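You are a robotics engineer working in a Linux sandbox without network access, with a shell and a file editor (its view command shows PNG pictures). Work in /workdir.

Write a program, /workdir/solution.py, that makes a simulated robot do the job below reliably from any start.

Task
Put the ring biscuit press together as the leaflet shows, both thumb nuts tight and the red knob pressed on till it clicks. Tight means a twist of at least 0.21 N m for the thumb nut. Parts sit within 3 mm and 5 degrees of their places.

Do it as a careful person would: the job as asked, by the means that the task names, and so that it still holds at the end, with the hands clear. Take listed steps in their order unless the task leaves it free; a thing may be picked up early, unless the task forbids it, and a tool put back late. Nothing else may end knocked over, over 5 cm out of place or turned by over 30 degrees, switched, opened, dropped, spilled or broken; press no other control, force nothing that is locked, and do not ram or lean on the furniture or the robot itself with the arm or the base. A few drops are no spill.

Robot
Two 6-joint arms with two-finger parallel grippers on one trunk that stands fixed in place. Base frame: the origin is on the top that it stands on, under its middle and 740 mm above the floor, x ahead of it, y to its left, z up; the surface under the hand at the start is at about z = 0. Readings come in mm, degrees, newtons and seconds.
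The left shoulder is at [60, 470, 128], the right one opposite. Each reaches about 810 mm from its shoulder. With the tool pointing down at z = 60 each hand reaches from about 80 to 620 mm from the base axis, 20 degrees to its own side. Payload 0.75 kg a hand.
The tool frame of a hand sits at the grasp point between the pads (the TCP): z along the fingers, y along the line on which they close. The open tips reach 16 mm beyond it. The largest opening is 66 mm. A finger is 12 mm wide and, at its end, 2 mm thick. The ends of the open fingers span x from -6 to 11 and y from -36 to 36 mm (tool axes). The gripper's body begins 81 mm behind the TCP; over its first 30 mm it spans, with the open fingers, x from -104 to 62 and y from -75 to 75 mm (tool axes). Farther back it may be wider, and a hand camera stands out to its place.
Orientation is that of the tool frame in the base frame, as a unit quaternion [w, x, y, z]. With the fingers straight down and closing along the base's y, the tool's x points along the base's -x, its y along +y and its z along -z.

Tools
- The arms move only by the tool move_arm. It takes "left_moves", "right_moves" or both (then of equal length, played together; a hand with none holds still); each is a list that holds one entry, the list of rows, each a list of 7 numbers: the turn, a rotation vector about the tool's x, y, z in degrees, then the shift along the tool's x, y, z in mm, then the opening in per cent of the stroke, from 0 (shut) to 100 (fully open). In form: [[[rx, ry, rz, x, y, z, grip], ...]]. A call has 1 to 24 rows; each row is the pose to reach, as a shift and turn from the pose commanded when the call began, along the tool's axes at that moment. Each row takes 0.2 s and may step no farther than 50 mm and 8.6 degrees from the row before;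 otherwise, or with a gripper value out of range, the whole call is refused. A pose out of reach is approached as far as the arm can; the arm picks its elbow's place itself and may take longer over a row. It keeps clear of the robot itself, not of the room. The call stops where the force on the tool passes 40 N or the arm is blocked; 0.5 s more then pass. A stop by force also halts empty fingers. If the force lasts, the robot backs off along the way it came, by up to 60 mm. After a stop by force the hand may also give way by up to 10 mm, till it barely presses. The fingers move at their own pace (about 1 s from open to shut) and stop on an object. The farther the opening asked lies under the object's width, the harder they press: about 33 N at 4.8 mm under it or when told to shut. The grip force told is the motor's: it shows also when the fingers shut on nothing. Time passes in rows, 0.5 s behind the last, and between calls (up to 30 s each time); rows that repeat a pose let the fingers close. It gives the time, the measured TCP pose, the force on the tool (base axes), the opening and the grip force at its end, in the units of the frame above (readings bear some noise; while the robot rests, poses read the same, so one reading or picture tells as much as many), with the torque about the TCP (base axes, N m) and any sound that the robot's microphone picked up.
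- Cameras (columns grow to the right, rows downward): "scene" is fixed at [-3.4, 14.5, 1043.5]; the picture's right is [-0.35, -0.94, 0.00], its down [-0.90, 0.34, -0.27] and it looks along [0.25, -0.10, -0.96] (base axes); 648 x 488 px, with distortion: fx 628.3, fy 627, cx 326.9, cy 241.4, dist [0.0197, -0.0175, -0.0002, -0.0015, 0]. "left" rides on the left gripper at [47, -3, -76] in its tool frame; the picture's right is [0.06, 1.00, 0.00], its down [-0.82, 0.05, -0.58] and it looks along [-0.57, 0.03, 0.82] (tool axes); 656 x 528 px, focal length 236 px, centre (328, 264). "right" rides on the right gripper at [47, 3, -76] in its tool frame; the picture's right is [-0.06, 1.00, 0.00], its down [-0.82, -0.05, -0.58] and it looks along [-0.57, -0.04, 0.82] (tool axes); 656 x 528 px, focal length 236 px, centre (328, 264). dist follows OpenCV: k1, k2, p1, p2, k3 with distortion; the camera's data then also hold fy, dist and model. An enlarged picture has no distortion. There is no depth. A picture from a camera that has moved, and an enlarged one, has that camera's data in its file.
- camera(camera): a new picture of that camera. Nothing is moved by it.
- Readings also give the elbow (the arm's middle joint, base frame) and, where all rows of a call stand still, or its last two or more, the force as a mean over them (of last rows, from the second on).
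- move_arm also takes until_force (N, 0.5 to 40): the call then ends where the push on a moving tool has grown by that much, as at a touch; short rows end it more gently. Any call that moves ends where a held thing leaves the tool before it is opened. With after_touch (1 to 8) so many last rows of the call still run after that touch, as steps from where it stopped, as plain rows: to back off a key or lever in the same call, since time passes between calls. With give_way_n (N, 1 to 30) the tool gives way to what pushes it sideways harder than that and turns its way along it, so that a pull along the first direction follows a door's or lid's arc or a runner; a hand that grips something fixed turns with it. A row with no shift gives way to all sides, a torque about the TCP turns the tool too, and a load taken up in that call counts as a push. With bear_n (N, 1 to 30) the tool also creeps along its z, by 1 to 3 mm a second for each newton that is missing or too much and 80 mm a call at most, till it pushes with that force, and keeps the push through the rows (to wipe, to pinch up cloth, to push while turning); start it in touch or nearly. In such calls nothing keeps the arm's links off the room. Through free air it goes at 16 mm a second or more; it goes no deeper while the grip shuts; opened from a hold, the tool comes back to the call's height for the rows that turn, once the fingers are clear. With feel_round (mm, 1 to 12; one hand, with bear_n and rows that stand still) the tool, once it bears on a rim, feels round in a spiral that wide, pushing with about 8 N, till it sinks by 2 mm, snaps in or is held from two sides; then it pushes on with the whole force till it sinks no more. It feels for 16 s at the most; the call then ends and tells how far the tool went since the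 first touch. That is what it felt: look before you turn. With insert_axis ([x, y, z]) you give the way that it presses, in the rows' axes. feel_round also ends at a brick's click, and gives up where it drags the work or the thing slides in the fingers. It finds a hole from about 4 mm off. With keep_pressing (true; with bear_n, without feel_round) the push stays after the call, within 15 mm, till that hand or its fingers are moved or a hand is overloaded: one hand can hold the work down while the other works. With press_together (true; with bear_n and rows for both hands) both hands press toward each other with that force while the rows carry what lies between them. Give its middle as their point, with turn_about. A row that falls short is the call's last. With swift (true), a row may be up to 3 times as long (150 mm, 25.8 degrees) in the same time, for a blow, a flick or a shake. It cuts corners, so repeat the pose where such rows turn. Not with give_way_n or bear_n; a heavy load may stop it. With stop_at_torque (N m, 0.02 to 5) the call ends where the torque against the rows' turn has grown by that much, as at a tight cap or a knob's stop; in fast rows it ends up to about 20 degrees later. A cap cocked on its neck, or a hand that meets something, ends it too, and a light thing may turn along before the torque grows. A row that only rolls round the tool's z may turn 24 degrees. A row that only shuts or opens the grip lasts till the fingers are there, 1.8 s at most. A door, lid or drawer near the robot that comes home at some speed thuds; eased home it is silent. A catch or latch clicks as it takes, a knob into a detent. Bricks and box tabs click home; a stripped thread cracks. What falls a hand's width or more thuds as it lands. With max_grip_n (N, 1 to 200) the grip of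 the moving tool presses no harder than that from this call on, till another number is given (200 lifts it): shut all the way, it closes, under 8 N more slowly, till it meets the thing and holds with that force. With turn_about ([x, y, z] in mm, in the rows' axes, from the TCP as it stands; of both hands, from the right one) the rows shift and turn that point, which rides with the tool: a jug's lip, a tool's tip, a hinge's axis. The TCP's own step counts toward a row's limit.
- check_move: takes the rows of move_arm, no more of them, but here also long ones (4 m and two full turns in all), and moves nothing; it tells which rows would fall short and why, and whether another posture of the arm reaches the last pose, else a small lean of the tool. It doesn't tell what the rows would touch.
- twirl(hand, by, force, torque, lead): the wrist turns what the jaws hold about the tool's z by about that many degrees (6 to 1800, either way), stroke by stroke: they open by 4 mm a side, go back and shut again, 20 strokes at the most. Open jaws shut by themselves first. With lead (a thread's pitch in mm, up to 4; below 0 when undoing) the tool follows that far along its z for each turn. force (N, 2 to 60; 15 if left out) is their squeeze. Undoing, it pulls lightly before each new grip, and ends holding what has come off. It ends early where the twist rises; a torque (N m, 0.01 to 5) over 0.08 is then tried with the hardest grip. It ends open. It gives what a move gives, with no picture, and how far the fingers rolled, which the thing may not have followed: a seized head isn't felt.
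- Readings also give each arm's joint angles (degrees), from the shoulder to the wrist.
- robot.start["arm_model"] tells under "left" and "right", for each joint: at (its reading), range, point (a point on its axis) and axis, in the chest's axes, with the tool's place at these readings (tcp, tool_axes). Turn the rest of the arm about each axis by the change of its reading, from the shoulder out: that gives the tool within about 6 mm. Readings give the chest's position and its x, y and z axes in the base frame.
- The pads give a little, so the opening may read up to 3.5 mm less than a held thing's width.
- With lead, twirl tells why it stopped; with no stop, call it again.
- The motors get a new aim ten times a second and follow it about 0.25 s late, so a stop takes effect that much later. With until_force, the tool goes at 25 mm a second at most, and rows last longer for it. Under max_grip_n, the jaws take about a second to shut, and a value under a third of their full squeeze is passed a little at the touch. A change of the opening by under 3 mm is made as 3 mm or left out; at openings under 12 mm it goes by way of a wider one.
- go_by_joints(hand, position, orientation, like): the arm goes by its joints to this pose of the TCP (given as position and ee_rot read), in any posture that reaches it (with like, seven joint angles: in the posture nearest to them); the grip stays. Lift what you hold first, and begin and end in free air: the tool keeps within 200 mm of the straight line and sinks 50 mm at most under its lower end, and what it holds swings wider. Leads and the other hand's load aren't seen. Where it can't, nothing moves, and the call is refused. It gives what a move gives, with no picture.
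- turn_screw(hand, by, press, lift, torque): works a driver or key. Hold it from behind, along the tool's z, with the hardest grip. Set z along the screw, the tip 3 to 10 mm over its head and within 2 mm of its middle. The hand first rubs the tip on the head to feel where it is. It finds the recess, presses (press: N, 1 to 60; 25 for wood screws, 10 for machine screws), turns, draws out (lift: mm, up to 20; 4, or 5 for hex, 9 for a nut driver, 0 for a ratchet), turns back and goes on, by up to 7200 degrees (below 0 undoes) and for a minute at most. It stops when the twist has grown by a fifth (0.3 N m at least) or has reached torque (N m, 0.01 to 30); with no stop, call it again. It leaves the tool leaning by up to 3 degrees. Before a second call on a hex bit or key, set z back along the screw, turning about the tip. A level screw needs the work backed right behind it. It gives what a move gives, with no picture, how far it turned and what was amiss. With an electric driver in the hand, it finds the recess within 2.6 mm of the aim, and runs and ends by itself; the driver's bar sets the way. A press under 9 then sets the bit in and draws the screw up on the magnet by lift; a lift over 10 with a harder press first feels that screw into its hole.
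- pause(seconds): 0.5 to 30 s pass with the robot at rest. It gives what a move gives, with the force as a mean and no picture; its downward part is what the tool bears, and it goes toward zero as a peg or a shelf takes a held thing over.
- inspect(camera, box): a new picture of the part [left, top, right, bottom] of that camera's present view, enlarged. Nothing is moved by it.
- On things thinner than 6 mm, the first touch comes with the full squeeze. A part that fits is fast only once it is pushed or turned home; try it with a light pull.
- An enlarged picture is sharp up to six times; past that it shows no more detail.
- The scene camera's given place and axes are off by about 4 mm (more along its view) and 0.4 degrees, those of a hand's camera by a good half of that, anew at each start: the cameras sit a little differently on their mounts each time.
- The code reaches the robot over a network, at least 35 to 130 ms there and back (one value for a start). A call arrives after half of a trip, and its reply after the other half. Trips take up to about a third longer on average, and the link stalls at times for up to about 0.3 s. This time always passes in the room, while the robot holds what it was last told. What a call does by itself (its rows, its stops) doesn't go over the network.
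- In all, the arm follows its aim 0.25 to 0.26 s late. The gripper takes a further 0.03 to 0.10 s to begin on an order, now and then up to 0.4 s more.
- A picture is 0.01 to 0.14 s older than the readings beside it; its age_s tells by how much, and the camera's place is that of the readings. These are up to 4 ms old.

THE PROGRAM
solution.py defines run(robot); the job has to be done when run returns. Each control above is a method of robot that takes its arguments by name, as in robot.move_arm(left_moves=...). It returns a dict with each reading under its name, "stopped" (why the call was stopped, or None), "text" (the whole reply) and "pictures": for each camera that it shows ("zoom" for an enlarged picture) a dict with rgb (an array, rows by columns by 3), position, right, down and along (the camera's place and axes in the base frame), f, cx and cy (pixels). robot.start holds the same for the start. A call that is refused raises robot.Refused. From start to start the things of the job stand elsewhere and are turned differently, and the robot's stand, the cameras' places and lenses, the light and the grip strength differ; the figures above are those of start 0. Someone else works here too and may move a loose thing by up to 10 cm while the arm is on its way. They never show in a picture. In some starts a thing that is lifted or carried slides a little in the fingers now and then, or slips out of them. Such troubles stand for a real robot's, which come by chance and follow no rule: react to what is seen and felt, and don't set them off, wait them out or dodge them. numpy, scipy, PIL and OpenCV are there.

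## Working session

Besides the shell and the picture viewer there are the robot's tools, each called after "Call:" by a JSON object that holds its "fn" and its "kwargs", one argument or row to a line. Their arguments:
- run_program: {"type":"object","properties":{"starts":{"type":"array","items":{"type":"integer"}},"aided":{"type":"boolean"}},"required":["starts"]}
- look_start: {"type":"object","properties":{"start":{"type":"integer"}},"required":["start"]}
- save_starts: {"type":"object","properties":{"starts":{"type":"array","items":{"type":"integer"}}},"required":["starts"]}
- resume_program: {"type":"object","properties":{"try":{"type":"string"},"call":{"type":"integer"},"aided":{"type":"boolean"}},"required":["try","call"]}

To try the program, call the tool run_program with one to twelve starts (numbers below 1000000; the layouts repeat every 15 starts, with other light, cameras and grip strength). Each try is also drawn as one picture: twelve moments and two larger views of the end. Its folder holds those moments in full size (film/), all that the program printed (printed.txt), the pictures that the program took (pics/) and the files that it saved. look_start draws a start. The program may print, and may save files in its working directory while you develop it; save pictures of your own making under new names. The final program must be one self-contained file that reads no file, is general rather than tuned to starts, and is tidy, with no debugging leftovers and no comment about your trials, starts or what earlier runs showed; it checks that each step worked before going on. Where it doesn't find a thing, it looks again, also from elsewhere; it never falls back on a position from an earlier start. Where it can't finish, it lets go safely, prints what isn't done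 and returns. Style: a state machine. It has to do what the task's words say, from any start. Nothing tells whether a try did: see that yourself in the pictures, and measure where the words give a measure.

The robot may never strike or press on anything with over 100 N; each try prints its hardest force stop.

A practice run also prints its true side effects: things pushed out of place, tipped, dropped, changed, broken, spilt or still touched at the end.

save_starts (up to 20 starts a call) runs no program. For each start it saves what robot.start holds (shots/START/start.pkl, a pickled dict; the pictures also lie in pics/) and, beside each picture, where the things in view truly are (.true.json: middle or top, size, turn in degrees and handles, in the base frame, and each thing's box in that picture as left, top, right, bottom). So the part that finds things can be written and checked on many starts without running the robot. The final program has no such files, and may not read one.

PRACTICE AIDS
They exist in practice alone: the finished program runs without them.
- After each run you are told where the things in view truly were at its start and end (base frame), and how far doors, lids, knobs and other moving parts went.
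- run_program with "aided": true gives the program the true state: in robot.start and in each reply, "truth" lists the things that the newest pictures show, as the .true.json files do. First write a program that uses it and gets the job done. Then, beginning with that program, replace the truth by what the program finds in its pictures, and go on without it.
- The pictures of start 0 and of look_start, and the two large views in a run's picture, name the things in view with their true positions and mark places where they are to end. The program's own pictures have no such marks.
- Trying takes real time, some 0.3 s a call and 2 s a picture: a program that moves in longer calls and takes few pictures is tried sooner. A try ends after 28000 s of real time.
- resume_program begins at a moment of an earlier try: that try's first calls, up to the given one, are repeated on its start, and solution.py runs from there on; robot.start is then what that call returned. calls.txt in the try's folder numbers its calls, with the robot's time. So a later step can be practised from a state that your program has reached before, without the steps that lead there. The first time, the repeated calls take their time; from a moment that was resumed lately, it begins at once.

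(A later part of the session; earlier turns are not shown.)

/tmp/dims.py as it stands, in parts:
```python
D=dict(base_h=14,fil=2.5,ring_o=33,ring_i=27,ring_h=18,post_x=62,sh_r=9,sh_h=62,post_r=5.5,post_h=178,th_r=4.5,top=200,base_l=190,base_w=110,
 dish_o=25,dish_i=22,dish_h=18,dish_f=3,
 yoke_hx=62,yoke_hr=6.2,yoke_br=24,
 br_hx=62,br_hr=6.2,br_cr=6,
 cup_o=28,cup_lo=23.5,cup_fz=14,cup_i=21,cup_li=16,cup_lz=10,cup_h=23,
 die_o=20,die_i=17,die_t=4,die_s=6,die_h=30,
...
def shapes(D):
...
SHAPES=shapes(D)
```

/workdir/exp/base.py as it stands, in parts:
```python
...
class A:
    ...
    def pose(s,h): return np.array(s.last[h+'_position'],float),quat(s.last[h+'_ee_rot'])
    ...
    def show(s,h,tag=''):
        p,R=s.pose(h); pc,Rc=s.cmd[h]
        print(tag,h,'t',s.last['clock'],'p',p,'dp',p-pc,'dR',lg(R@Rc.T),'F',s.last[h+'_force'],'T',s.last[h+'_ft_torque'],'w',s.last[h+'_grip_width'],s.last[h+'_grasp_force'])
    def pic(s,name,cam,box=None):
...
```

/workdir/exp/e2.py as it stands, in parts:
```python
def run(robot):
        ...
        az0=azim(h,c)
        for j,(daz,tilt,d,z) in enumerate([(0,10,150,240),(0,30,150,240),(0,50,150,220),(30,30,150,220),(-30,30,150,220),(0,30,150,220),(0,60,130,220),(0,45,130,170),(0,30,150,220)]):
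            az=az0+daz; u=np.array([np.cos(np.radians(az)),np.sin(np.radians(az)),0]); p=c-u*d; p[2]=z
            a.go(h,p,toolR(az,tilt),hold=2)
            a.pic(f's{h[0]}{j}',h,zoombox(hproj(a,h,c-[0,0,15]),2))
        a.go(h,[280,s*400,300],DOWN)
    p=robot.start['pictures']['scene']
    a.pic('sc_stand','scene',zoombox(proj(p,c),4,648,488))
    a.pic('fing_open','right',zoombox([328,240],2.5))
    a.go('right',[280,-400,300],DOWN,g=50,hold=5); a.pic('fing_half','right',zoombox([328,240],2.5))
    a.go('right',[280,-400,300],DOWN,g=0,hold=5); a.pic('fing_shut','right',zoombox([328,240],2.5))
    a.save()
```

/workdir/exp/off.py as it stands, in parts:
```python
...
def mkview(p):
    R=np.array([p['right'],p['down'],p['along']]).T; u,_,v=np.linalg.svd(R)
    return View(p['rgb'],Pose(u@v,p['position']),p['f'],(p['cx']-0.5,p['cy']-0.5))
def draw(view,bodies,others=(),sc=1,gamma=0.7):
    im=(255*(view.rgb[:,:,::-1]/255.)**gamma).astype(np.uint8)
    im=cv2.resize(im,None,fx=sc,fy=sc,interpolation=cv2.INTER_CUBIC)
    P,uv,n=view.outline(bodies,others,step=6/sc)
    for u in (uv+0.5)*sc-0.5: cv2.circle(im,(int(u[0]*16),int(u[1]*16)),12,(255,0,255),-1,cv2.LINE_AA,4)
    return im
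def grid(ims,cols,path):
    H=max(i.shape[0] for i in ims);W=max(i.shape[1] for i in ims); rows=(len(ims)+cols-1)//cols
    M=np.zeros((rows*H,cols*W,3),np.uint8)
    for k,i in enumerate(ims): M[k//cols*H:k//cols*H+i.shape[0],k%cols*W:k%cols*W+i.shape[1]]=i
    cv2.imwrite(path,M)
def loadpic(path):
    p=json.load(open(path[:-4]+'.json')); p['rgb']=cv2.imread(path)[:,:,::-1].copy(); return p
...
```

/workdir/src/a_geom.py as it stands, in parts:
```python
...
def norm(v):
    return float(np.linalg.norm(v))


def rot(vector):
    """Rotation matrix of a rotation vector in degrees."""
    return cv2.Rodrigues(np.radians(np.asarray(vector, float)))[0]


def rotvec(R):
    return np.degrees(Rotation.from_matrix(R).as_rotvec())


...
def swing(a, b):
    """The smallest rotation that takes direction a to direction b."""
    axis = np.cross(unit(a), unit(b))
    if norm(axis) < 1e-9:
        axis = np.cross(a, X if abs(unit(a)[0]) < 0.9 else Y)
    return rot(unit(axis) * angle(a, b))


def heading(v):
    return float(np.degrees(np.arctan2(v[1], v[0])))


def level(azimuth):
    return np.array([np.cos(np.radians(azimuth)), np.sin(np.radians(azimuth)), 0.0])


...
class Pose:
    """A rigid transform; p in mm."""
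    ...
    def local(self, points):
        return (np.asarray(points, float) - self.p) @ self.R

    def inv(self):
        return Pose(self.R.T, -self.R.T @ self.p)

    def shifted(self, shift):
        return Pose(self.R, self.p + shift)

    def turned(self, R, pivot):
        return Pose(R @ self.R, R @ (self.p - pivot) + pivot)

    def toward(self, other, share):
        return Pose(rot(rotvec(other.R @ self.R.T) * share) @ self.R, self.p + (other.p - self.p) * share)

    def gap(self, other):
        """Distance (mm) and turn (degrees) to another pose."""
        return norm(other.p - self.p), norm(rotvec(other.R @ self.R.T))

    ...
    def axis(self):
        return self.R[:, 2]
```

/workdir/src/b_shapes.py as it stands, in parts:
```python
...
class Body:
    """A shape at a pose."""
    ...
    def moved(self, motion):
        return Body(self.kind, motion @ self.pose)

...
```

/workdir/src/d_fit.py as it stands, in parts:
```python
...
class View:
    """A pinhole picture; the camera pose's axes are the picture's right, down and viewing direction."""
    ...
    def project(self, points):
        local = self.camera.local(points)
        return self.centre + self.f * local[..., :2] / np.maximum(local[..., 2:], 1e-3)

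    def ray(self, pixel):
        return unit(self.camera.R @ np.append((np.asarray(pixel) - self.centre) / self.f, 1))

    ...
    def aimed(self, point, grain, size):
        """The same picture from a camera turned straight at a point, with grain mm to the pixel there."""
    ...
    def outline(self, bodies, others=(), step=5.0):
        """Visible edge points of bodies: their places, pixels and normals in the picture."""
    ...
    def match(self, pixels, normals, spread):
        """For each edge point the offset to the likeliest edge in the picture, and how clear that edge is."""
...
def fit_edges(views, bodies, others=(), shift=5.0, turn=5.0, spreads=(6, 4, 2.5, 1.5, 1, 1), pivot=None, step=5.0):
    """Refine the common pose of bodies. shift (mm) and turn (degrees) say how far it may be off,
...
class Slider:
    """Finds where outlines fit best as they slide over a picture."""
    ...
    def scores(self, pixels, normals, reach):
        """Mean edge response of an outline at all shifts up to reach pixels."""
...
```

View /workdir/view/a.png

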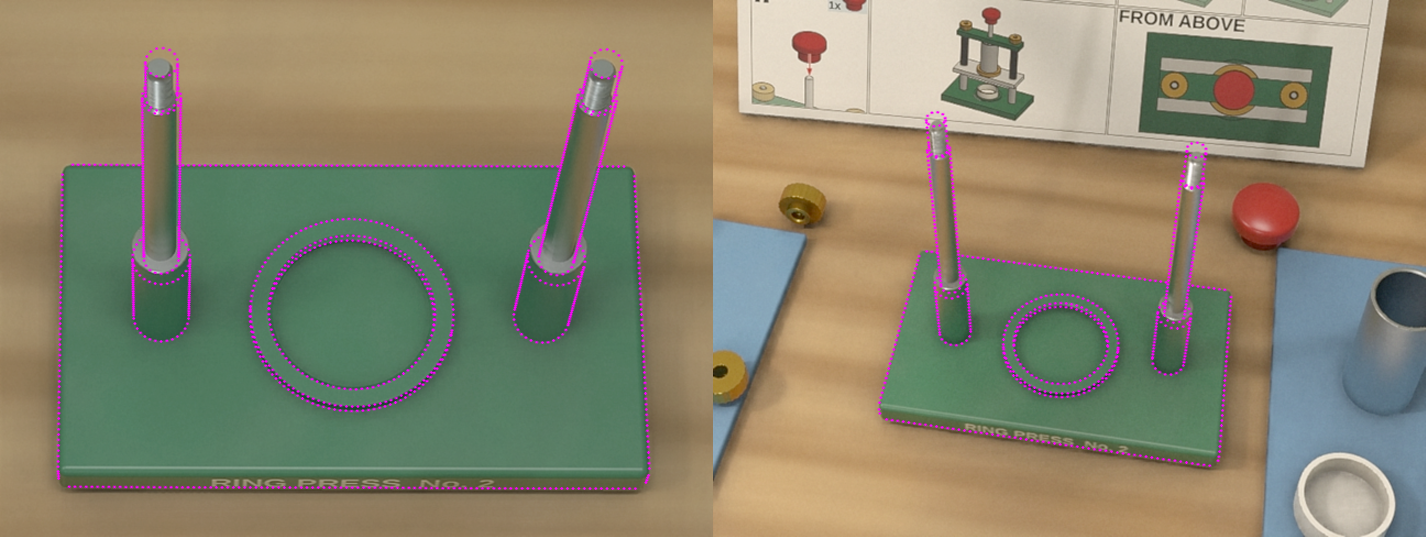

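```bash
cd /workdir; cat >> exp/off.py <<'E'
from scipy.spatial import cKDTree
def fitdims(obs,keys,spreads=(5,3,2,1.5,1,1),step=4):
    """obs: list of [view, body, others]; poses free per obs"""
    global SHAPES
    for spread in spreads:
        H=np.eye(len(keys))*0.05; g=np.zeros(len(keys)); alt=[]
        for k in keys:
            d=dict(D); d[k]+=0.02; alt.append(shapes(d))
        for o in obs:
            v,b,oth=o
            f=fit_edges([v],[b],oth,shift=10,turn=5,spreads=(spread,spread)); b=o[1]=b.moved(f.motion)
            P,uv,n=v.outline([b],oth,step); off,cl=v.match(uv,n,spread)
            loc=v.camera.local(P); pull=(np.column_stack([n,-np.sum(n*loc[:,:2],1)/loc[:,2]])*v.f/loc[:,2:])@v.camera.R.T
            Jp=np.hstack([pull,np.cross(P-b.middle,pull)]); Jd=np.zeros((len(P),len(keys)))
            for i,S in enumerate(alt):
                b2=Body(b.kind,b.pose); b2.shape=S[b.kind]; P2,_,_=v.outline([b2],oth,step)
                dd,ix=cKDTree(P2).query(P); Jd[:,i]=np.where(dd<0.1,np.sum((P2[ix]-P)*pull,1)/0.02,0)
            w=cl/(1+(off/(0.6*spread))**2)**2
            A=(Jp.T*w)@Jp+np.diag([1e-2]*3+[100]*3); B=(Jp.T*w)@Jd; Ai=np.linalg.inv(A)
            H+=(Jd.T*w)@Jd-B.T@Ai@B; g+=Jd.T@(w*off)-B.T@Ai@(Jp.T@(w*off))
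        dx=np.linalg.solve(H,g)
        for k,x in zip(keys,dx): D[k]+=float(np.clip(1.3*x,-2,2))
        SHAPES.update(shapes(D))
        for o in obs: o[1]=Body(o[1].kind,o[1].pose)
    print({k:(round(D[k],2),round(float(s),2)) for k,s in zip(keys,np.sqrt(np.diag(np.linalg.inv(H))))})
def quat(q): return Rotation.from_quat([q[1],q[2],q[3],q[0]]).as_matrix()
def coarse_cam(v,bodies,grain=1.5,size=320,reach=30):
    c=bodies[0].middle; a=v.aimed(c,grain,size); sl=Slider(a); best=(0,)
    for roll in range(-6,7,2):
      for sc in (0.95,1,1.05):
        m=Pose().turned(rot(a.camera.axis*roll),c).shifted((c-a.camera.p)*(sc-1))
        P,uv,n=a.outline([b.moved(m) for b in bodies],step=4); S=sl.scores(uv,n,reach); j,i=np.unravel_index(S.argmax(),S.shape)
        if S.max()>best[0]: best=(S.max(),m.turned(swing(a.camera.axis,a.ray(a.centre+[i-reach,j-reach])),a.camera.p))
    m=best[1]; f=fit_edges([a],[b.moved(m) for b in bodies],shift=15,turn=4,spreads=(4,3,2,1.5,1))
    return f.motion@m
E
sed -i 's/sh_h=62,post_r=5.5,post_h=178,th_r=4.5,top=200/sh_h=66,post_r=5,post_h=176,th_r=4,top=196/' exp/dims.py
cat > /tmp/t2.py <<'E'
exec(open('/workdir/exp/off.py').read())
obs=[];meta=[]
for s,c,yaw in[(10,(317,51,0),-91),(2,(310,-1,0),-42)]:
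  for p in pickle.load(open(f'runs/005_start{s}/log.pkl','rb')):
    if p['name'][0]!='s': continue
    v=mkview(p); b=Body('stand',Pose(rot([0,0,yaw]),c))
    b1=b.moved(coarse_cam(v,[b])); f=fit_edges([v],[b1],shift=10,turn=3); b1=b1.moved(f.motion)
    if f.score>0.3: obs.append([v,b1,()]); meta.append((s,p,b))
    else: print('skip',s,p['name'],f.score)
keys='base_h fil ring_o ring_i ring_h post_x sh_r sh_h post_r post_h th_r top base_w'.split()
fitdims(obs,keys,spreads=(4,3,2,2,1.5,1,1))
rows=[]
for (v,b1,_),(s,p,b) in zip(obs,meta):
    f=fit_edges([v],[b1],spreads=(1,))
    M=b.pose@b1.pose.inv()
    h=p['cam']
    if h=='scene': print(s,'scene',M(v.camera.p)-v.camera.p,rotvec(M.R)); continue
    tcp=np.array(p['read'][h+'_position'])
    print(s,p['name'],'sc %.2f'%f.score,'dp',M(tcp)-tcp,'dR',rotvec(M.R),'q',p['read'][h+'_joint angles'])
    rows.append((s,h,p['read'],M))
grid([draw(o[0],[o[1]]) for o in obs[1:8:2]],2,'view/a.png')
E
time python3 /tmp/t2.py
```

```text
skip 2 sr0 0.27377451135811887
skip 2 sr3 0.20088809498307805
{'base_h': (15.67, 0.09), 'fil': (2.97, 0.09), 'ring_o': (33.01, 0.02), 'ring_i': (27.29, 0.02), 'ring_h': (19.41, 0.08), 'post_x': (62.29, 0.03), 'sh_r': (8.96, 0.01), 'sh_h': (68.37, 0.1), 'post_r': (5.0, 0.01), 'post_h': (177.83, 0.12), 'th_r': (3.79, 0.02), 'top': (197.21, 0.13), 'base_w': (109.43, 0.04)}
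10 sl0 sc 0.61 dp [-1.09  4.75 -0.74] dR [ 1.74  0.84 -1.63] q [57.6, -10.2, 0.0, 99.0, 0.3, 81.1, -0.7]
10 sl1 sc 0.58 dp [-1.77  5.08 -2.53] dR [ 1.92  0.22 -1.31] q [57.7, -21.0, 0.0, 114.2, 0.5, 57.6, -0.8]
10 sl2 sc 0.53 dp [-2.27  4.19 -5.33] dR [ 1.89 -0.26 -0.89] q [56.8, -30.0, 0.0, 133.1, 3.1, 28.0, -3.7]
10 sl3 sc 0.71 dp [ 4.78  3.18 -2.31] dR [ 2.53 -0.16 -0.75] q [82.3, -10.6, 0.0, 108.2, -26.5, 65.8, 61.3]
10 sl4 sc 0.73 dp [-1.39  0.59 -4.  ] dR [ 0.74  0.45 -2.64] q [33.4, -10.3, 0.0, 107.4, 26.9, 67.1, -62.2]
10 sl5 sc 0.57 dp [-1.84  5.16 -3.25] dR [ 1.79  0.23 -1.26] q [56.8, -21.1, 0.0, 117.6, 1.7, 54.3, -2.4]
10 sl6 sc 0.66 dp [ 1.33 -0.86 -6.89] dR [ 2.15 -0.4  -1.45] q [57.5, -28.4, 0.0, 137.6, 5.7, 11.4, -6.0]
10 sl7 sc 0.51 dp [-3.29  4.65 -7.06] dR [ 1.62 -0.62 -0.63] q [58.3, -22.8, 0.0, 135.0, 0.4, 22.4, -0.3]
10 sl8 sc 0.56 dp [-2.32  5.07 -2.99] dR [ 1.84  0.16 -1.17] q [57.8, -22.4, 0.0, 119.0, 0.9, 53.2, -1.0]
10 sr0 sc 0.48 dp [-1.52 -5.62  1.59] dR [ 1.9   3.23 -1.06] q [46.3, 23.4, 0.0, 54.0, 4.1, 101.0, 1.3]
10 sr1 sc 0.71 dp [-1.79 -5.93  0.95] dR [ 2.15  3.47 -1.57] q [46.4, 9.7, 0.0, 78.8, 4.0, 71.5, 0.6]
10 sr2 sc 0.73 dp [ 0.59 -7.66 -0.34] dR [ 2.12  3.61 -2.16] q [47.0, -1.7, 0.0, 103.4, 4.1, 38.0, 0.1]
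10 sr3 sc 0.57 dp [-0.02 -4.77  2.9 ] dR [ 2.74  3.02 -1.3 ] q [30.5, 16.7, 0.0, 72.9, 23.3, 78.5, -46.2]
10 sr4 sc 0.76 dp [-3.04 -7.03 -2.48] dR [ 1.5   3.47 -1.79] q [63.0, 18.1, 0.0, 67.6, -15.8, 80.3, 47.1]
10 sr5 sc 0.70 dp [-1.65 -5.94  0.71] dR [ 2.12  3.49 -1.85] q [47.2, 9.0, 0.0, 83.5, 3.5, 67.5, 0.8]
10 sr6 sc 0.34 dp [ 2.62 -5.25  0.7 ] dR [-2.39  3.15 -2.41] q [47.8, -1.1, 0.0, 108.3, 2.6, 22.6, 1.9]
10 sr7 sc 0.71 dp [ 1.08 -7.71 -0.7 ] dR [ 2.05  3.55 -2.52] q [47.8, 3.2, 0.0, 103.8, 3.9, 36.0, 0.7]
10 sr8 sc 0.72 dp [-1.68 -6.03  0.88] dR [ 2.14  3.48 -1.73] q [46.9, 6.8, 0.0, 84.3, 4.2, 66.9, 0.4]
10 scene [-2.36 -3.27  3.54] [-0.1   0.28  0.08]
2 sl0 sc 0.73 dp [ 0.63  0.18 -0.39] dR [-0.46 -1.92 -3.38] q [61.8, -2.9, 0.0, 93.8, 0.8, 79.8, -0.3]
2 sl1 sc 0.69 dp [-0.5   1.36 -2.82] dR [-0.53 -2.91 -3.11] q [61.8, -13.5, 0.0, 110.0, 1.2, 55.0, -0.9]
2 sl2 sc 0.67 dp [-1.79  2.71  2.31] dR [ 0.64 -3.51 -2.79] q [62.0, -21.7, 0.0, 129.4, 2.2, 23.6, -2.0]
2 sl3 sc 0.72 dp [-4.59 -0.17 -1.84] dR [ 0.15 -2.06 -3.83] q [83.8, -4.4, 0.0, 103.3, -25.1, 63.8, 59.1]
2 sl4 sc 0.68 dp [ 3.06  2.46 -2.91] dR [-0.35 -3.05 -2.42] q [40.0, -4.1, 0.0, 103.9, 26.9, 63.8, -61.0]
2 sl5 sc 0.70 dp [-0.4   1.36  1.29] dR [ 0.19 -2.77 -3.28] q [61.5, -13.3, 0.0, 113.5, 1.4, 51.3, -1.2]
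2 sl6 sc 0.67 dp [-1.94  2.93 -0.9 ] dR [ 0.21 -3.91 -2.28] q [61.8, -19.7, 0.0, 133.5, 7.5, 7.6, -7.2]
2 sl7 sc 0.65 dp [-1.85  3.22  2.01] dR [ 0.57 -3.32 -3.02] q [61.8, -14.4, 0.0, 129.8, 3.2, 20.0, -3.1]
2 sl8 sc 0.71 dp [-0.35  1.15  1.37] dR [ 0.21 -2.75 -3.27] q [62.2, -14.4, 0.0, 114.3, 0.7, 51.1, -0.3]
2 sr1 sc 0.53 dp [ 0.52 -2.32 -4.77] dR [ 0.82  1.19 -0.92] q [24.1, -22.5, 0.0, 115.4, 10.6, 59.9, -16.0]
2 sr2 sc 0.53 dp [ 1.56 -0.74 -5.88] dR [ 1.33  1.26 -0.4 ] q [21.1, -31.9, 0.0, 134.4, 27.3, 33.3, -32.5]
2 sr4 sc 0.62 dp [ 0.48 -5.35 -0.63] dR [ 0.21  0.91 -1.64] q [53.1, -17.0, 0.0, 113.1, -20.6, 63.0, 52.0]
2 sr5 sc 0.50 dp [ 0.53 -1.89 -4.33] dR [ 0.78  1.18 -0.98] q [23.8, -22.7, 0.0, 119.4, 11.3, 55.7, -17.2]
2 sr6 sc 0.53 dp [-1.57 -6.86 -8.61] dR [ 2.58  0.87 -0.46] q [21.1, -30.4, 0.0, 138.9, 51.1, 20.9, -55.1]
2 sr7 sc 0.43 dp [-5.4  -7.45  2.43] dR [ 0.54  1.2  -1.67] q [23.3, -24.4, 0.0, 136.4, 27.9, 26.9, -33.2]
2 sr8 sc 0.51 dp [ 0.75 -2.04 -4.81] dR [ 0.86  1.2  -0.89] q [23.3, -24.3, 0.0, 120.4, 11.8, 55.5, -17.9]
2 scene [-4.34  2.51 -4.29] [ 0.01 -0.14  0.13]
real	1m34.382s
user	1m29.708s
sys	0m1.620s
```

View /workdir/view/a.png

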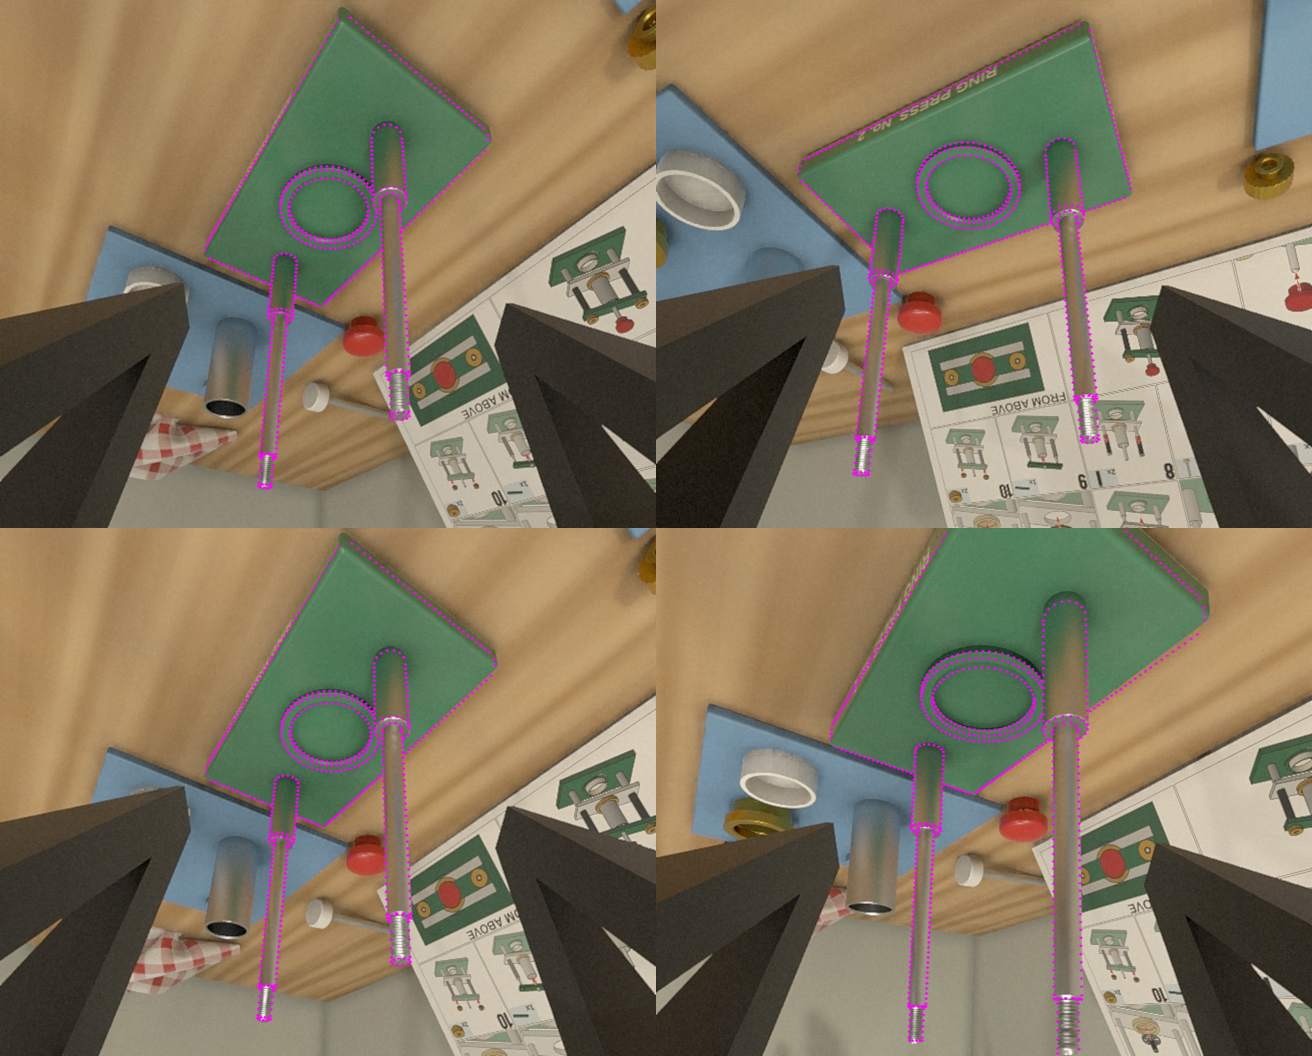

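```bash
cd /workdir; cat > /tmp/t3.py <<'E'
exec(open('/workdir/exp/off.py').read())
L={p['name']:p for p in pickle.load(open('runs/005_start10/log.pkl','rb'))}
for n in ['fing_open','fing_half','fing_shut','sl0']:
    p=L[n]; h=p['cam']; T=Pose(quat(p['read'][h+'_ee_rot']),p['read'][h+'_position']); C=T.inv()@mkview(p).camera
    print(n,p['read'][h+'_grip_width'],p['read'][h+'_grasp_force'],p['f'],p['cx'],p['cy'],C.p,np.round(C.R.T,4).tolist())
ims=[]
def gridded(rgb,g=0.45):
    im=(255*(rgb[:,:,::-1]/255.)**g).astype(np.uint8).copy()
    for x in range(0,656,50): cv2.line(im,(x,0),(x,6),(0,255,255)); cv2.putText(im,str(x),(x,16),0,0.35,(0,255,255))
    for y in range(0,528,50): cv2.line(im,(0,y),(6,y),(0,255,255)); cv2.putText(im,str(y),(8,y+4),0,0.35,(0,255,255))
    return im
G4={p['name']:p for p in pickle.load(open('runs/004_start4/log.pkl','rb'))}
ims=[gridded(L['fing_open']['rgb']),gridded(L['fing_half']['rgb']),gridded(loadpic('runs/005_start10/pics/000_right.png')['rgb']),gridded(G4['g1']['rgb'])]
grid(ims,2,'view/a.png')
E
python3 /tmp/t3.py
```

```text
fing_open 65.9 0.0 589.3 328.0 324.0 [ 47.34   2.16 -75.36] [[-0.0608, 0.9981, -0.0009], [-0.8178, -0.0504, -0.5733], [-0.5723, -0.0341, 0.8193]]
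fing_half 33.0 0.1 589.3 328.0 324.0 [ 47.12   3.17 -74.93] [[-0.0595, 0.9982, -0.0006], [-0.8174, -0.049, -0.5739], [-0.5729, -0.0337, 0.8189]]
fing_shut 0.0 22.4 589.3 328.0 324.0 [ 47.12   3.04 -74.88] [[-0.0597, 0.9982, -0.001], [-0.8177, -0.0495, -0.5736], [-0.5726, -0.0334, 0.8192]]
sl0 65.9 0.1 471.4 344.8 284.0 [ 47.24  -2.35 -75.79] [[0.0607, 0.9982, -0.0004], [-0.818, 0.0496, -0.5731], [-0.5721, 0.0351, 0.8195]]
```

View /workdir/view/a.png

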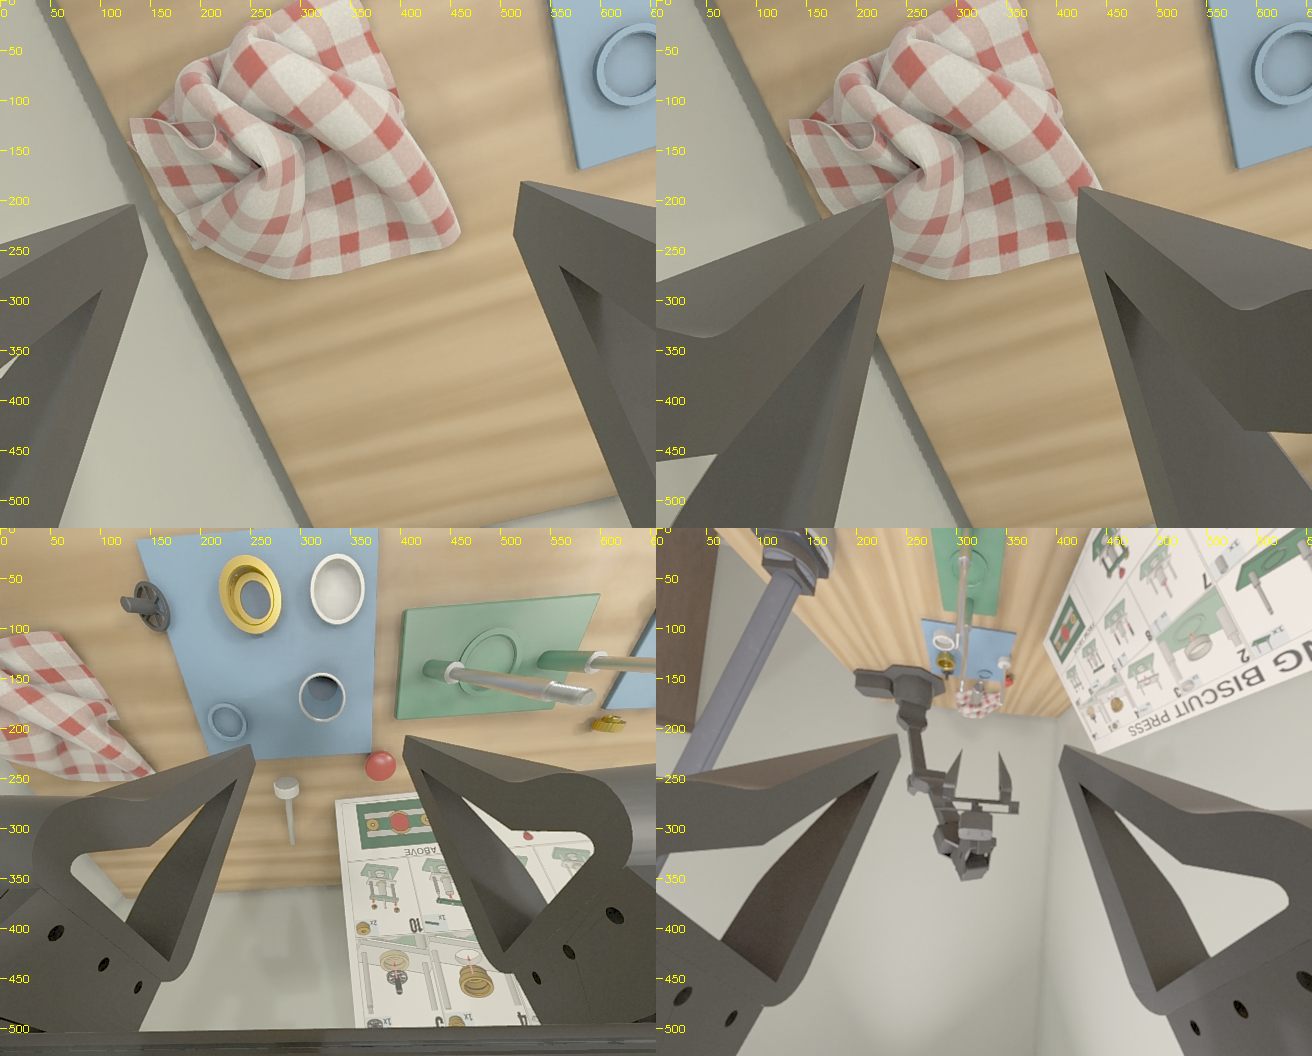

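```bash
cd /workdir; cat > /tmp/t4.py <<'E'
exec(open('/workdir/exp/off.py').read())
R=np.array([[-0.0597,0.9982,-0.0008],[-0.8177,-0.0497,-0.5735],[-0.5725,-0.0340,0.8192]]).T
C=Pose(R,[47.2,2.8,-75.3])
v=View(np.zeros((528,656,3),np.uint8),C,589.3,(328,324))
def tri(obs):
    A=np.zeros((3,3));b=np.zeros(3)
    for px,dy in obs:
        r=v.ray(px); M=np.eye(3)-np.outer(r,r); A+=M; b+=M@(C.p-[0,dy,0])
    return np.linalg.solve(A,b)
for n,a,b,s in[('L tip1',(133,204),(230,198),-1),('L tip2',(148,254),(238,249),-1),('L apex',(101,289),(208,283),-1),('R tip1',(521,182),(423,187),1),('R tip2',(513,235),(420,238),1),('R apex',(559,265),(449,271),1)]:
    print(n,tri([(a,s*32.95),(b,s*16.5)]))
v=View(np.zeros((528,656,3),np.uint8),C,235.7,(328,264))
for px,s in [((250,216),-1),((255,236),-1),((190,430),-1),((165,453),-1),((33,320),-1),((60,285),-1),((110,283),-1),((405,208),1),((402,229),1),((484,425),1),((505,443),1),((632,300),1),((590,255),1),((545,258),1)]:
    r=v.ray(px); out=[]
    for y in (33,35,37): out.append(C.p+r*(s*y-C.p[1])/r[1])
    print(px,*out)
G4={p['name']:p for p in pickle.load(open('runs/004_start4/log.pkl','rb'))}
ims=[]
for n in('gz0','gz1'):
    p=G4[n]; v=mkview(p); T=Pose(quat(p['read']['right_ee_rot']),p['read']['right_position'])
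    # orthographic-like picture in tool axes, 4 px/mm
    ax=0 if n=='gz0' else 1
    U,W=np.meshgrid(np.arange(-130,90,0.33),np.arange(-260,40,0.33))
    P=np.zeros(U.shape+(3,)); P[...,ax]=U; P[...,2]=W
    uv=v.project(T(P)).astype(np.float32); im=cv2.remap(p['rgb'],uv,None,cv2.INTER_CUBIC)
    im=(255*(im[:,:,::-1]/255.)**0.5).astype(np.uint8).copy()
    for u in range(-120,90,20): x=int((u+130)/0.33); cv2.line(im,(x,0),(x,im.shape[0]),(0,160,160),1); cv2.putText(im,str(u),(x,12),0,0.4,(0,0,255))
    for w in range(-240,40,20): y=int((w+260)/0.33); cv2.line(im,(0,y),(im.shape[1],y),(0,160,160),1); cv2.putText(im,str(w),(0,y),0,0.4,(0,0,255))
    ims.append(im)
grid(ims,2,'view/a.png')
E
python3 /tmp/t4.py
```

```text
L tip1 [ 8.94  0.63 17.55]
L tip2 [-1.68  0.14 19.63]
L apex [ 2.25 -1.56  1.36]
R tip1 [ 8.03  0.12 19.75]
R tip2 [-1.58 -0.13 19.52]
R apex [1.66 1.93 2.3 ]
(250, 216) [  8.16 -33.    19.33] [  5.98 -35.    24.61] [  3.8 -37.   29.9]
(255, 236) [ -1.3  -33.    18.92] [ -4.01 -35.    24.18] [ -6.72 -37.    29.44]
(190, 430) [-13.8  -33.   -52.52] [-17.21 -35.   -51.25] [-20.62 -37.   -49.98]
(165, 453) [ -8.4  -33.   -58.44] [-11.51 -35.   -57.5 ] [-14.62 -37.   -56.56]
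(33, 320) [ 28.07 -33.   -56.39] [ 27.   -35.   -55.34] [ 25.93 -37.   -54.28]
(60, 285) [ 29.58 -33.   -51.84] [ 28.6  -35.   -50.53] [ 27.61 -37.   -49.22]
(110, 283) [ 25.48 -33.   -46.48] [ 24.27 -35.   -44.87] [ 23.05 -37.   -43.26]
(405, 208) [ 7.68 33.   19.62] [ 5.06 35.   25.91] [ 2.44 37.   32.19]
(402, 229) [-2.28 33.   19.91] [-5.55 35.   26.22] [-8.83 37.   32.52]
(484, 425) [-12.44  33.   -53.55] [-16.39  35.   -52.11] [-20.34  37.   -50.67]
(505, 443) [ -7.97  33.   -58.23] [-11.62  35.   -57.1 ] [-15.28  37.   -55.97]
(632, 300) [ 28.43  33.   -57.59] [ 27.19  35.   -56.42] [ 25.94  37.   -55.25]
(590, 255) [ 30.17  33.   -51.75] [ 29.04  35.   -50.19] [ 27.91  37.   -48.63]
(545, 258) [ 26.53  33.   -46.91] [ 25.16  35.   -45.03] [ 23.79  37.   -43.15]
```

View /workdir/view/a.png

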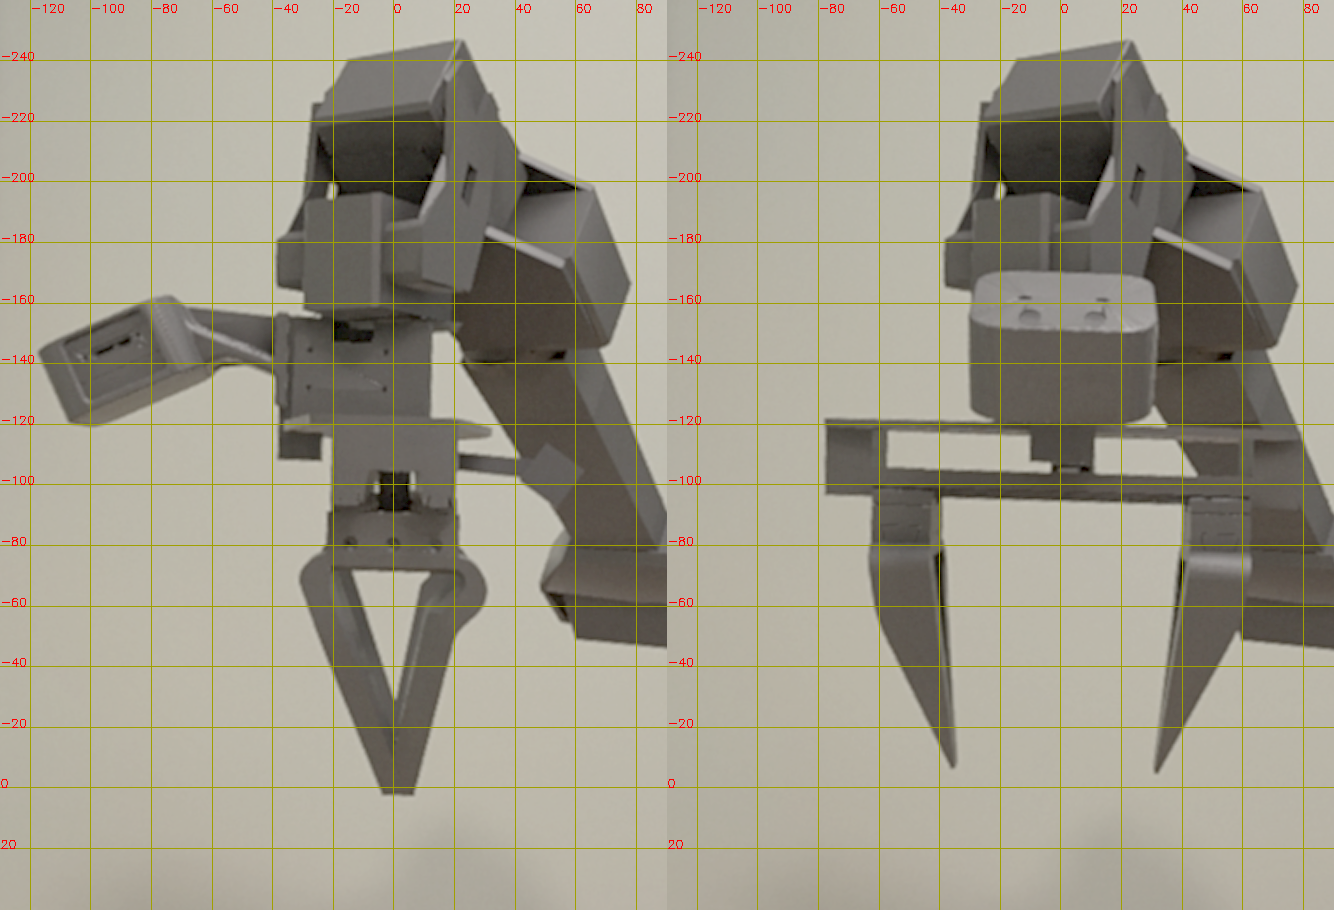

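```bash
cd /workdir; cat > src/e_kin.py <<'E'
# ---------------------------------------------------------------- the arm's build

UPPER_ARM, UPPER_BEND, FOREARM, HAND = 305.85, 11.227, 300.0, 199.7
TOOL_AXES = np.array([[0, 0, 1], [0, 1, 0], [-1, 0, 0.0]])
JOINT_LOW = np.array([-170, -95, 30, -165, 10, -168.0])
JOINT_HIGH = np.array([170, 66, 172, 165, 121, 168.0])
OPEN = 66.0
PAD = np.array([2.5, 0, 9.0])


def tool_rotation(azimuth, tilt):
    """The tool pointing down, leaning by tilt toward an azimuth, with its camera on the near side."""
    return rot(Z * azimuth) @ rot(Y * (90 - tilt)) @ TOOL_AXES


def chain(shoulder, q):
    """Tool pose, and a point on and the direction of each joint's axis."""
    waist = rot(Z * q[0])
    elbow = shoulder + waist @ rot(Y * (q[1] + UPPER_BEND)) @ Z * UPPER_ARM
    fore = waist @ rot(Y * (q[1] + q[2] - 90))
    wrist = elbow + fore[:, 0] * FOREARM
    rolled = fore @ rot(X * q[3])
    R = rolled @ rot(Y * q[4]) @ rot(X * q[5]) @ TOOL_AXES
    points = np.array([shoulder, shoulder, elbow, wrist, wrist, wrist])
    axes = np.array([Z, waist[:, 1], waist[:, 1], fore[:, 0], rolled[:, 1], R[:, 2]])
    return Pose(R, wrist + R[:, 2] * HAND), points, axes


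def joints_for(shoulder, tool):
    """Joint angles (elbow up, wrist bent down) for a tool pose, or as near to it as the arm stretches."""
    to_wrist = tool.p - tool.axis * HAND - shoulder
    span = min(norm(to_wrist), UPPER_ARM + FOREARM - 1e-3)
    rise = np.degrees(np.arctan2(to_wrist[2], np.hypot(*to_wrist[:2])))
    at_shoulder, at_wrist = (np.degrees(np.arccos(np.clip((span ** 2 + a ** 2 - b ** 2) / (2 * span * a), -1, 1)))
                             for a, b in ((UPPER_ARM, FOREARM), (FOREARM, UPPER_ARM)))
    waist, lift, dip = heading(to_wrist), 90 - rise - at_shoulder - UPPER_BEND, at_wrist - rise
    M = (rot(Z * waist) @ rot(Y * dip)).T @ tool.R @ TOOL_AXES.T
    return np.array([waist, lift, dip - lift + 90, heading([-M[2, 0], M[1, 0]]),
                     np.degrees(np.arccos(np.clip(M[0, 0], -1, 1))), heading([M[0, 2], M[0, 1]])])


def finger_corners(side, width):
    """Corners of a finger in the tool frame."""
    rows = [(16, -2.5, 7.5, 0, 2), (-33, -23, 21, 4.3, 27), (-48, -29, 30, 5.6, 28), (-58, -27, 27, 6.5, 28)]
    return np.array([(x, side * (width / 2 + y), z) for z, x0, x1, y0, y1 in rows for x in (x0, x1) for y in (y0, y1)])


def hand_balls(width):
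    """Balls (x, y, z, radius) that fill the hand in the tool frame; the fingers' come first."""
    balls = []
    for side in (1, -1):
        for z in (15, 10, 4, -3, -11, -20, -30, -41, -50):
            radius = np.interp(z, [-33, 16], [11.5, 1.0])
            inner = np.interp(z, [-58, 16], [6.5, 0])
            low, high = np.interp(z, [-48, -33, 16], [-29, -23, -2.5]), np.interp(z, [-48, -33, 16], [30, 21, 7.5])
            balls += [(x, side * (width / 2 + inner + radius), z, radius)
                      for x in np.linspace(low + 0.7 * radius, high - 0.7 * radius, 4)]
        balls += [(x, side * (width / 2 + 18), -69, 13) for x in (-10, 10)]
    balls += [(x, y, -93, 14) for x in (-10, 10) for y in np.linspace(-65, 65, 9)]
    balls += [(x, y, -102, 5) for x in (-29, 29) for y in np.linspace(-70, 70, 13)]
    balls += [(52, 0, -85, 13), (33, 0, -90, 8), (-30, 0, -97, 9), (-48, 0, -132, 14)]
    balls += [(x, y, z, 15) for x, z in ((-91, -117), (-70, -129)) for y in (-10, 10)]
    balls += [(-8, 0, -125, 30), (0, 0, -160, 38), (0, 0, -200, 45)]
    return np.array(balls, float)


FINGER_BALLS = 76


E
cat > exp/e3.py <<'E'
import pickle
np.set_printoptions(precision=2,suppress=True,linewidth=170)
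def quat(q): return Rotation.from_quat([q[1],q[2],q[3],q[0]]).as_matrix()
SH={'left':np.array([60,470,128.]),'right':np.array([60,-470,128.])}
class A:
    def __init__(s,robot,h):
        s.r=robot; s.h=h; s.S=SH[h]; s.last=dict(robot.start); s.cmd=s.read(); s.g=100; s.log=[]; s.pics=[]
    def read(s): return Pose(quat(s.last[s.h+'_ee_rot']),s.last[s.h+'_position'])
    def play(s,poses,**kw):
        for i in range(0,len(poses),20):
            part=poses[i:i+20]; inv=s.cmd.inv()
            rows=[[*map(float,rotvec((inv@p).R)),*map(float,(inv@p).p),s.g] for p in part]
            s.last=s.r.move_arm(**{s.h+'_moves':[rows]},**kw); s.cmd=part[-1]
            if s.last['stopped']:
                print('STOP',s.last['stopped']); s.cmd=s.read(); return False
        s.log.append((joints_for(s.S,s.cmd),joints_for(s.S,s.read()),s.cmd,s.read(),s.last[s.h+'_force'],s.last['clock']))
        return True
    def goj(s,T,hold=1,**kw):
        q0,q1=joints_for(s.S,s.cmd),joints_for(s.S,T); d,a=s.cmd.gap(T)
        n=int(max(d/30,a/6,np.abs(q1-q0).max()/5))+1
        return s.play([chain(s.S,q0+(q1-q0)*i/n)[0] for i in range(1,n+1)]+[T]*hold,**kw)
    def line(s,T,step=20,hold=0,**kw):
        d,a=s.cmd.gap(T); n=int(max(d/step,a/6))+1; c=s.cmd
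        return s.play([c.toward(T,i/n) for i in range(1,n+1)]+[T]*hold,**kw)
    def pic(s,name,target,z):
        c=(s.read()@Pose(np.array([[0.06*(1 if s.h=='left' else -1),1,0],[-0.82,0.05*(1 if s.h=='left' else -1),-0.58],[-0.57,0.034*(1 if s.h=='left' else -1),0.82]]).T,[47,0,-76])).local(target)
        c=np.array([328,264])+235.7*c[:2]/c[2]; w,h=328/z,264/z; x=np.clip(c[0],w,656-w); y=np.clip(c[1],h,528-h)
        r=s.r.inspect(camera=s.h,box=[float(b) for b in(x-w,y-h,x+w,y+h)]); p=dict(r['pictures']['zoom']); p['name']=name; p['cam']=s.h
        p['read']={k:v for k,v in s.last.items() if k not in('pictures','text','arm_model','truth')}; p['truth']=r.get('truth')
        cv2.imwrite(name+'.png',p['rgb'][:,:,::-1]); s.pics.append(p)
E
cat > exp/e3b.py <<'E'
def run(robot):
    L,R=A(robot,'left'),A(robot,'right'); T={}
    for t in robot.start['truth']: T[(t['name'],tuple(t['centre']))]=t
    for a,s in((L,1),(R,-1)): a.goj(Pose(tool_rotation(0,10),a.cmd.p*[1,1,0]+[0,0,270])); a.goj(Pose(tool_rotation(0,10),[380,s*440,280]))
    for t in robot.camera(camera='scene')['truth']: T[(t['name'],tuple(t['centre']))]=t
    k=0; rng=np.random.default_rng(0)
    for (n,c),t in T.items():
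        if n in('press leaflet','tea towel','draining board','peg board'): continue
        a=L if c[1]>0 else R; c=np.array(c,float); az0=heading(c-a.S)
        views=[(0,0,150,-10),(0,25,150,90),(25,15,150,50)] if n!='press stand' else [(0,35,150,150),(30,45,130,130),(-25,45,200,130),(0,50,230,110)]
        for j,(daz,tilt,z,d) in enumerate(views):
            p=c-level(az0+daz)*d; p[2]=z; P=Pose(tool_rotation(az0+daz,tilt),p); q=joints_for(a.S,P); el=chain(a.S,q)[1][2]
            if el[1]<-500 or (q<JOINT_LOW).any() or (q>JOINT_HIGH).any() or (n!='press stand' and (p[0]>430 or abs(p[1]-20)<130)): print('skip',n,j); continue
            a.goj(P,hold=3)
            if n=='press stand':
                for zz,zm in((30,2),(170,2.5)): a.pic(f'p{k}_{j}{zz}_stand',c*[1,1,0]+[0,0,zz],zm)
            else: a.pic(f'p{k}_{j}_'+n.split()[-1],c,4.5 if max(t['size'])<60 else 2)
        if n=='press stand': a.goj(Pose(tool_rotation(0,10),[330,300,240]))
        k+=1
    R.goj(Pose(tool_rotation(0,10),[380,-440,280]))
    L.log=[]; base=Pose(tool_rotation(-55,30),[250,200,200])
    for i in range(25):
        L.line(base.shifted(rng.normal(size=3)*[12,3,1][i%3]),hold=i%2)
    pickle.dump((L.pics+R.pics,[(a,b,c.R,c.p,d.R,d.p,f,t) for a,b,c,d,f,t in L.log]),open('log.pkl','wb'))
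E
cat src/a_geom.py src/e_kin.py exp/e3.py exp/e3b.py > solution.py
```

```text
(no output)
```

Call:
{"fn": "run_program", "kwargs": {
  "starts": [14],
  "aided": true
}}

```text
start 14: the program ran to its end; ended at 155 s after 102 calls; force stops 0; side effects: none; picture: runs/006_start14/film.png
truly, at the start (base frame, mm): press stand middle [307.0, 20.0, 100.0], turned -90.0 degrees; catch dish middle [247.0, -160.0, 17.0], turned -90.0 degrees; wide yoke middle [224.0, 318.0, 13.0], turned 93.0 degrees; die cup middle [247.0, -240.0, 20.0], turned -90.0 degrees; ring die middle [244.0, -367.0, 15.0], turned -158.0 degrees; dough barrel middle [361.0, -123.0, 52.0], turned -44.0 degrees; plunger middle [408.0, -326.0, 72.0], turned 51.0 degrees; spacer sleeve middle [372.0, 327.0, 51.0], turned -95.0 degrees; spacer sleeve middle [368.0, 267.0, 51.0], turned -95.0 degrees; narrow bridge middle [303.0, 272.0, 14.0], turned -95.0 degrees; thumb nut middle [378.0, 206.0, 16.0], turned 103.0 degrees; thumb nut middle [430.0, 152.0, 8.0], turned 141.0 degrees; palm knob middle [456.0, -230.0, 21.0], turned 37.0 degrees; draining board middle [307.0, -230.0, 8.0], turned -90.0 degrees; press leaflet middle [577.0, 20.0, 133.0], turned -90.0 degrees; peg board middle [292.0, 258.0, 14.0], turned -95.0 degrees
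truly, at the end (base frame, mm): press stand middle [307.0, 20.0, 100.0], turned -90.0 degrees; catch dish middle [247.0, -160.0, 17.0], turned -90.0 degrees; wide yoke middle [224.0, 318.0, 13.0], turned 93.0 degrees; die cup middle [247.0, -240.0, 20.0], turned -90.0 degrees; ring die middle [244.0, -367.0, 15.0], turned -158.0 degrees; dough barrel middle [361.0, -123.0, 52.0], turned -44.0 degrees; plunger middle [408.0, -326.0, 72.0], turned 51.0 degrees; spacer sleeve middle [372.0, 327.0, 51.0], turned -95.0 degrees; spacer sleeve middle [368.0, 267.0, 51.0], turned -95.0 degrees; narrow bridge middle [303.0, 272.0, 14.0], turned -95.0 degrees; thumb nut middle [378.0, 206.0, 16.0], turned 103.0 degrees; thumb nut middle [430.0, 152.0, 8.0], turned 141.0 degrees; palm knob middle [456.0, -230.0, 21.0], turned 37.0 degrees; peg board middle [292.0, 258.0, 14.0], turned -95.0 degrees; tea towel middle [320.0, -527.0, 22.0], its own corners [[342.0, -442.0, 1.0], [265.0, -550.0, 1.0], [273.0, -612.0, 15.0], [410.0, -471.0, 1.0]], 23% lying open; draining board middle [307.0, -230.0, 8.0], turned -90.0 degrees
skip catch dish 1
skip die cup 1
skip die cup 2
skip ring die 0
skip ring die 1
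skip plunger 1
skip thumb nut 0
skip palm knob 0
```

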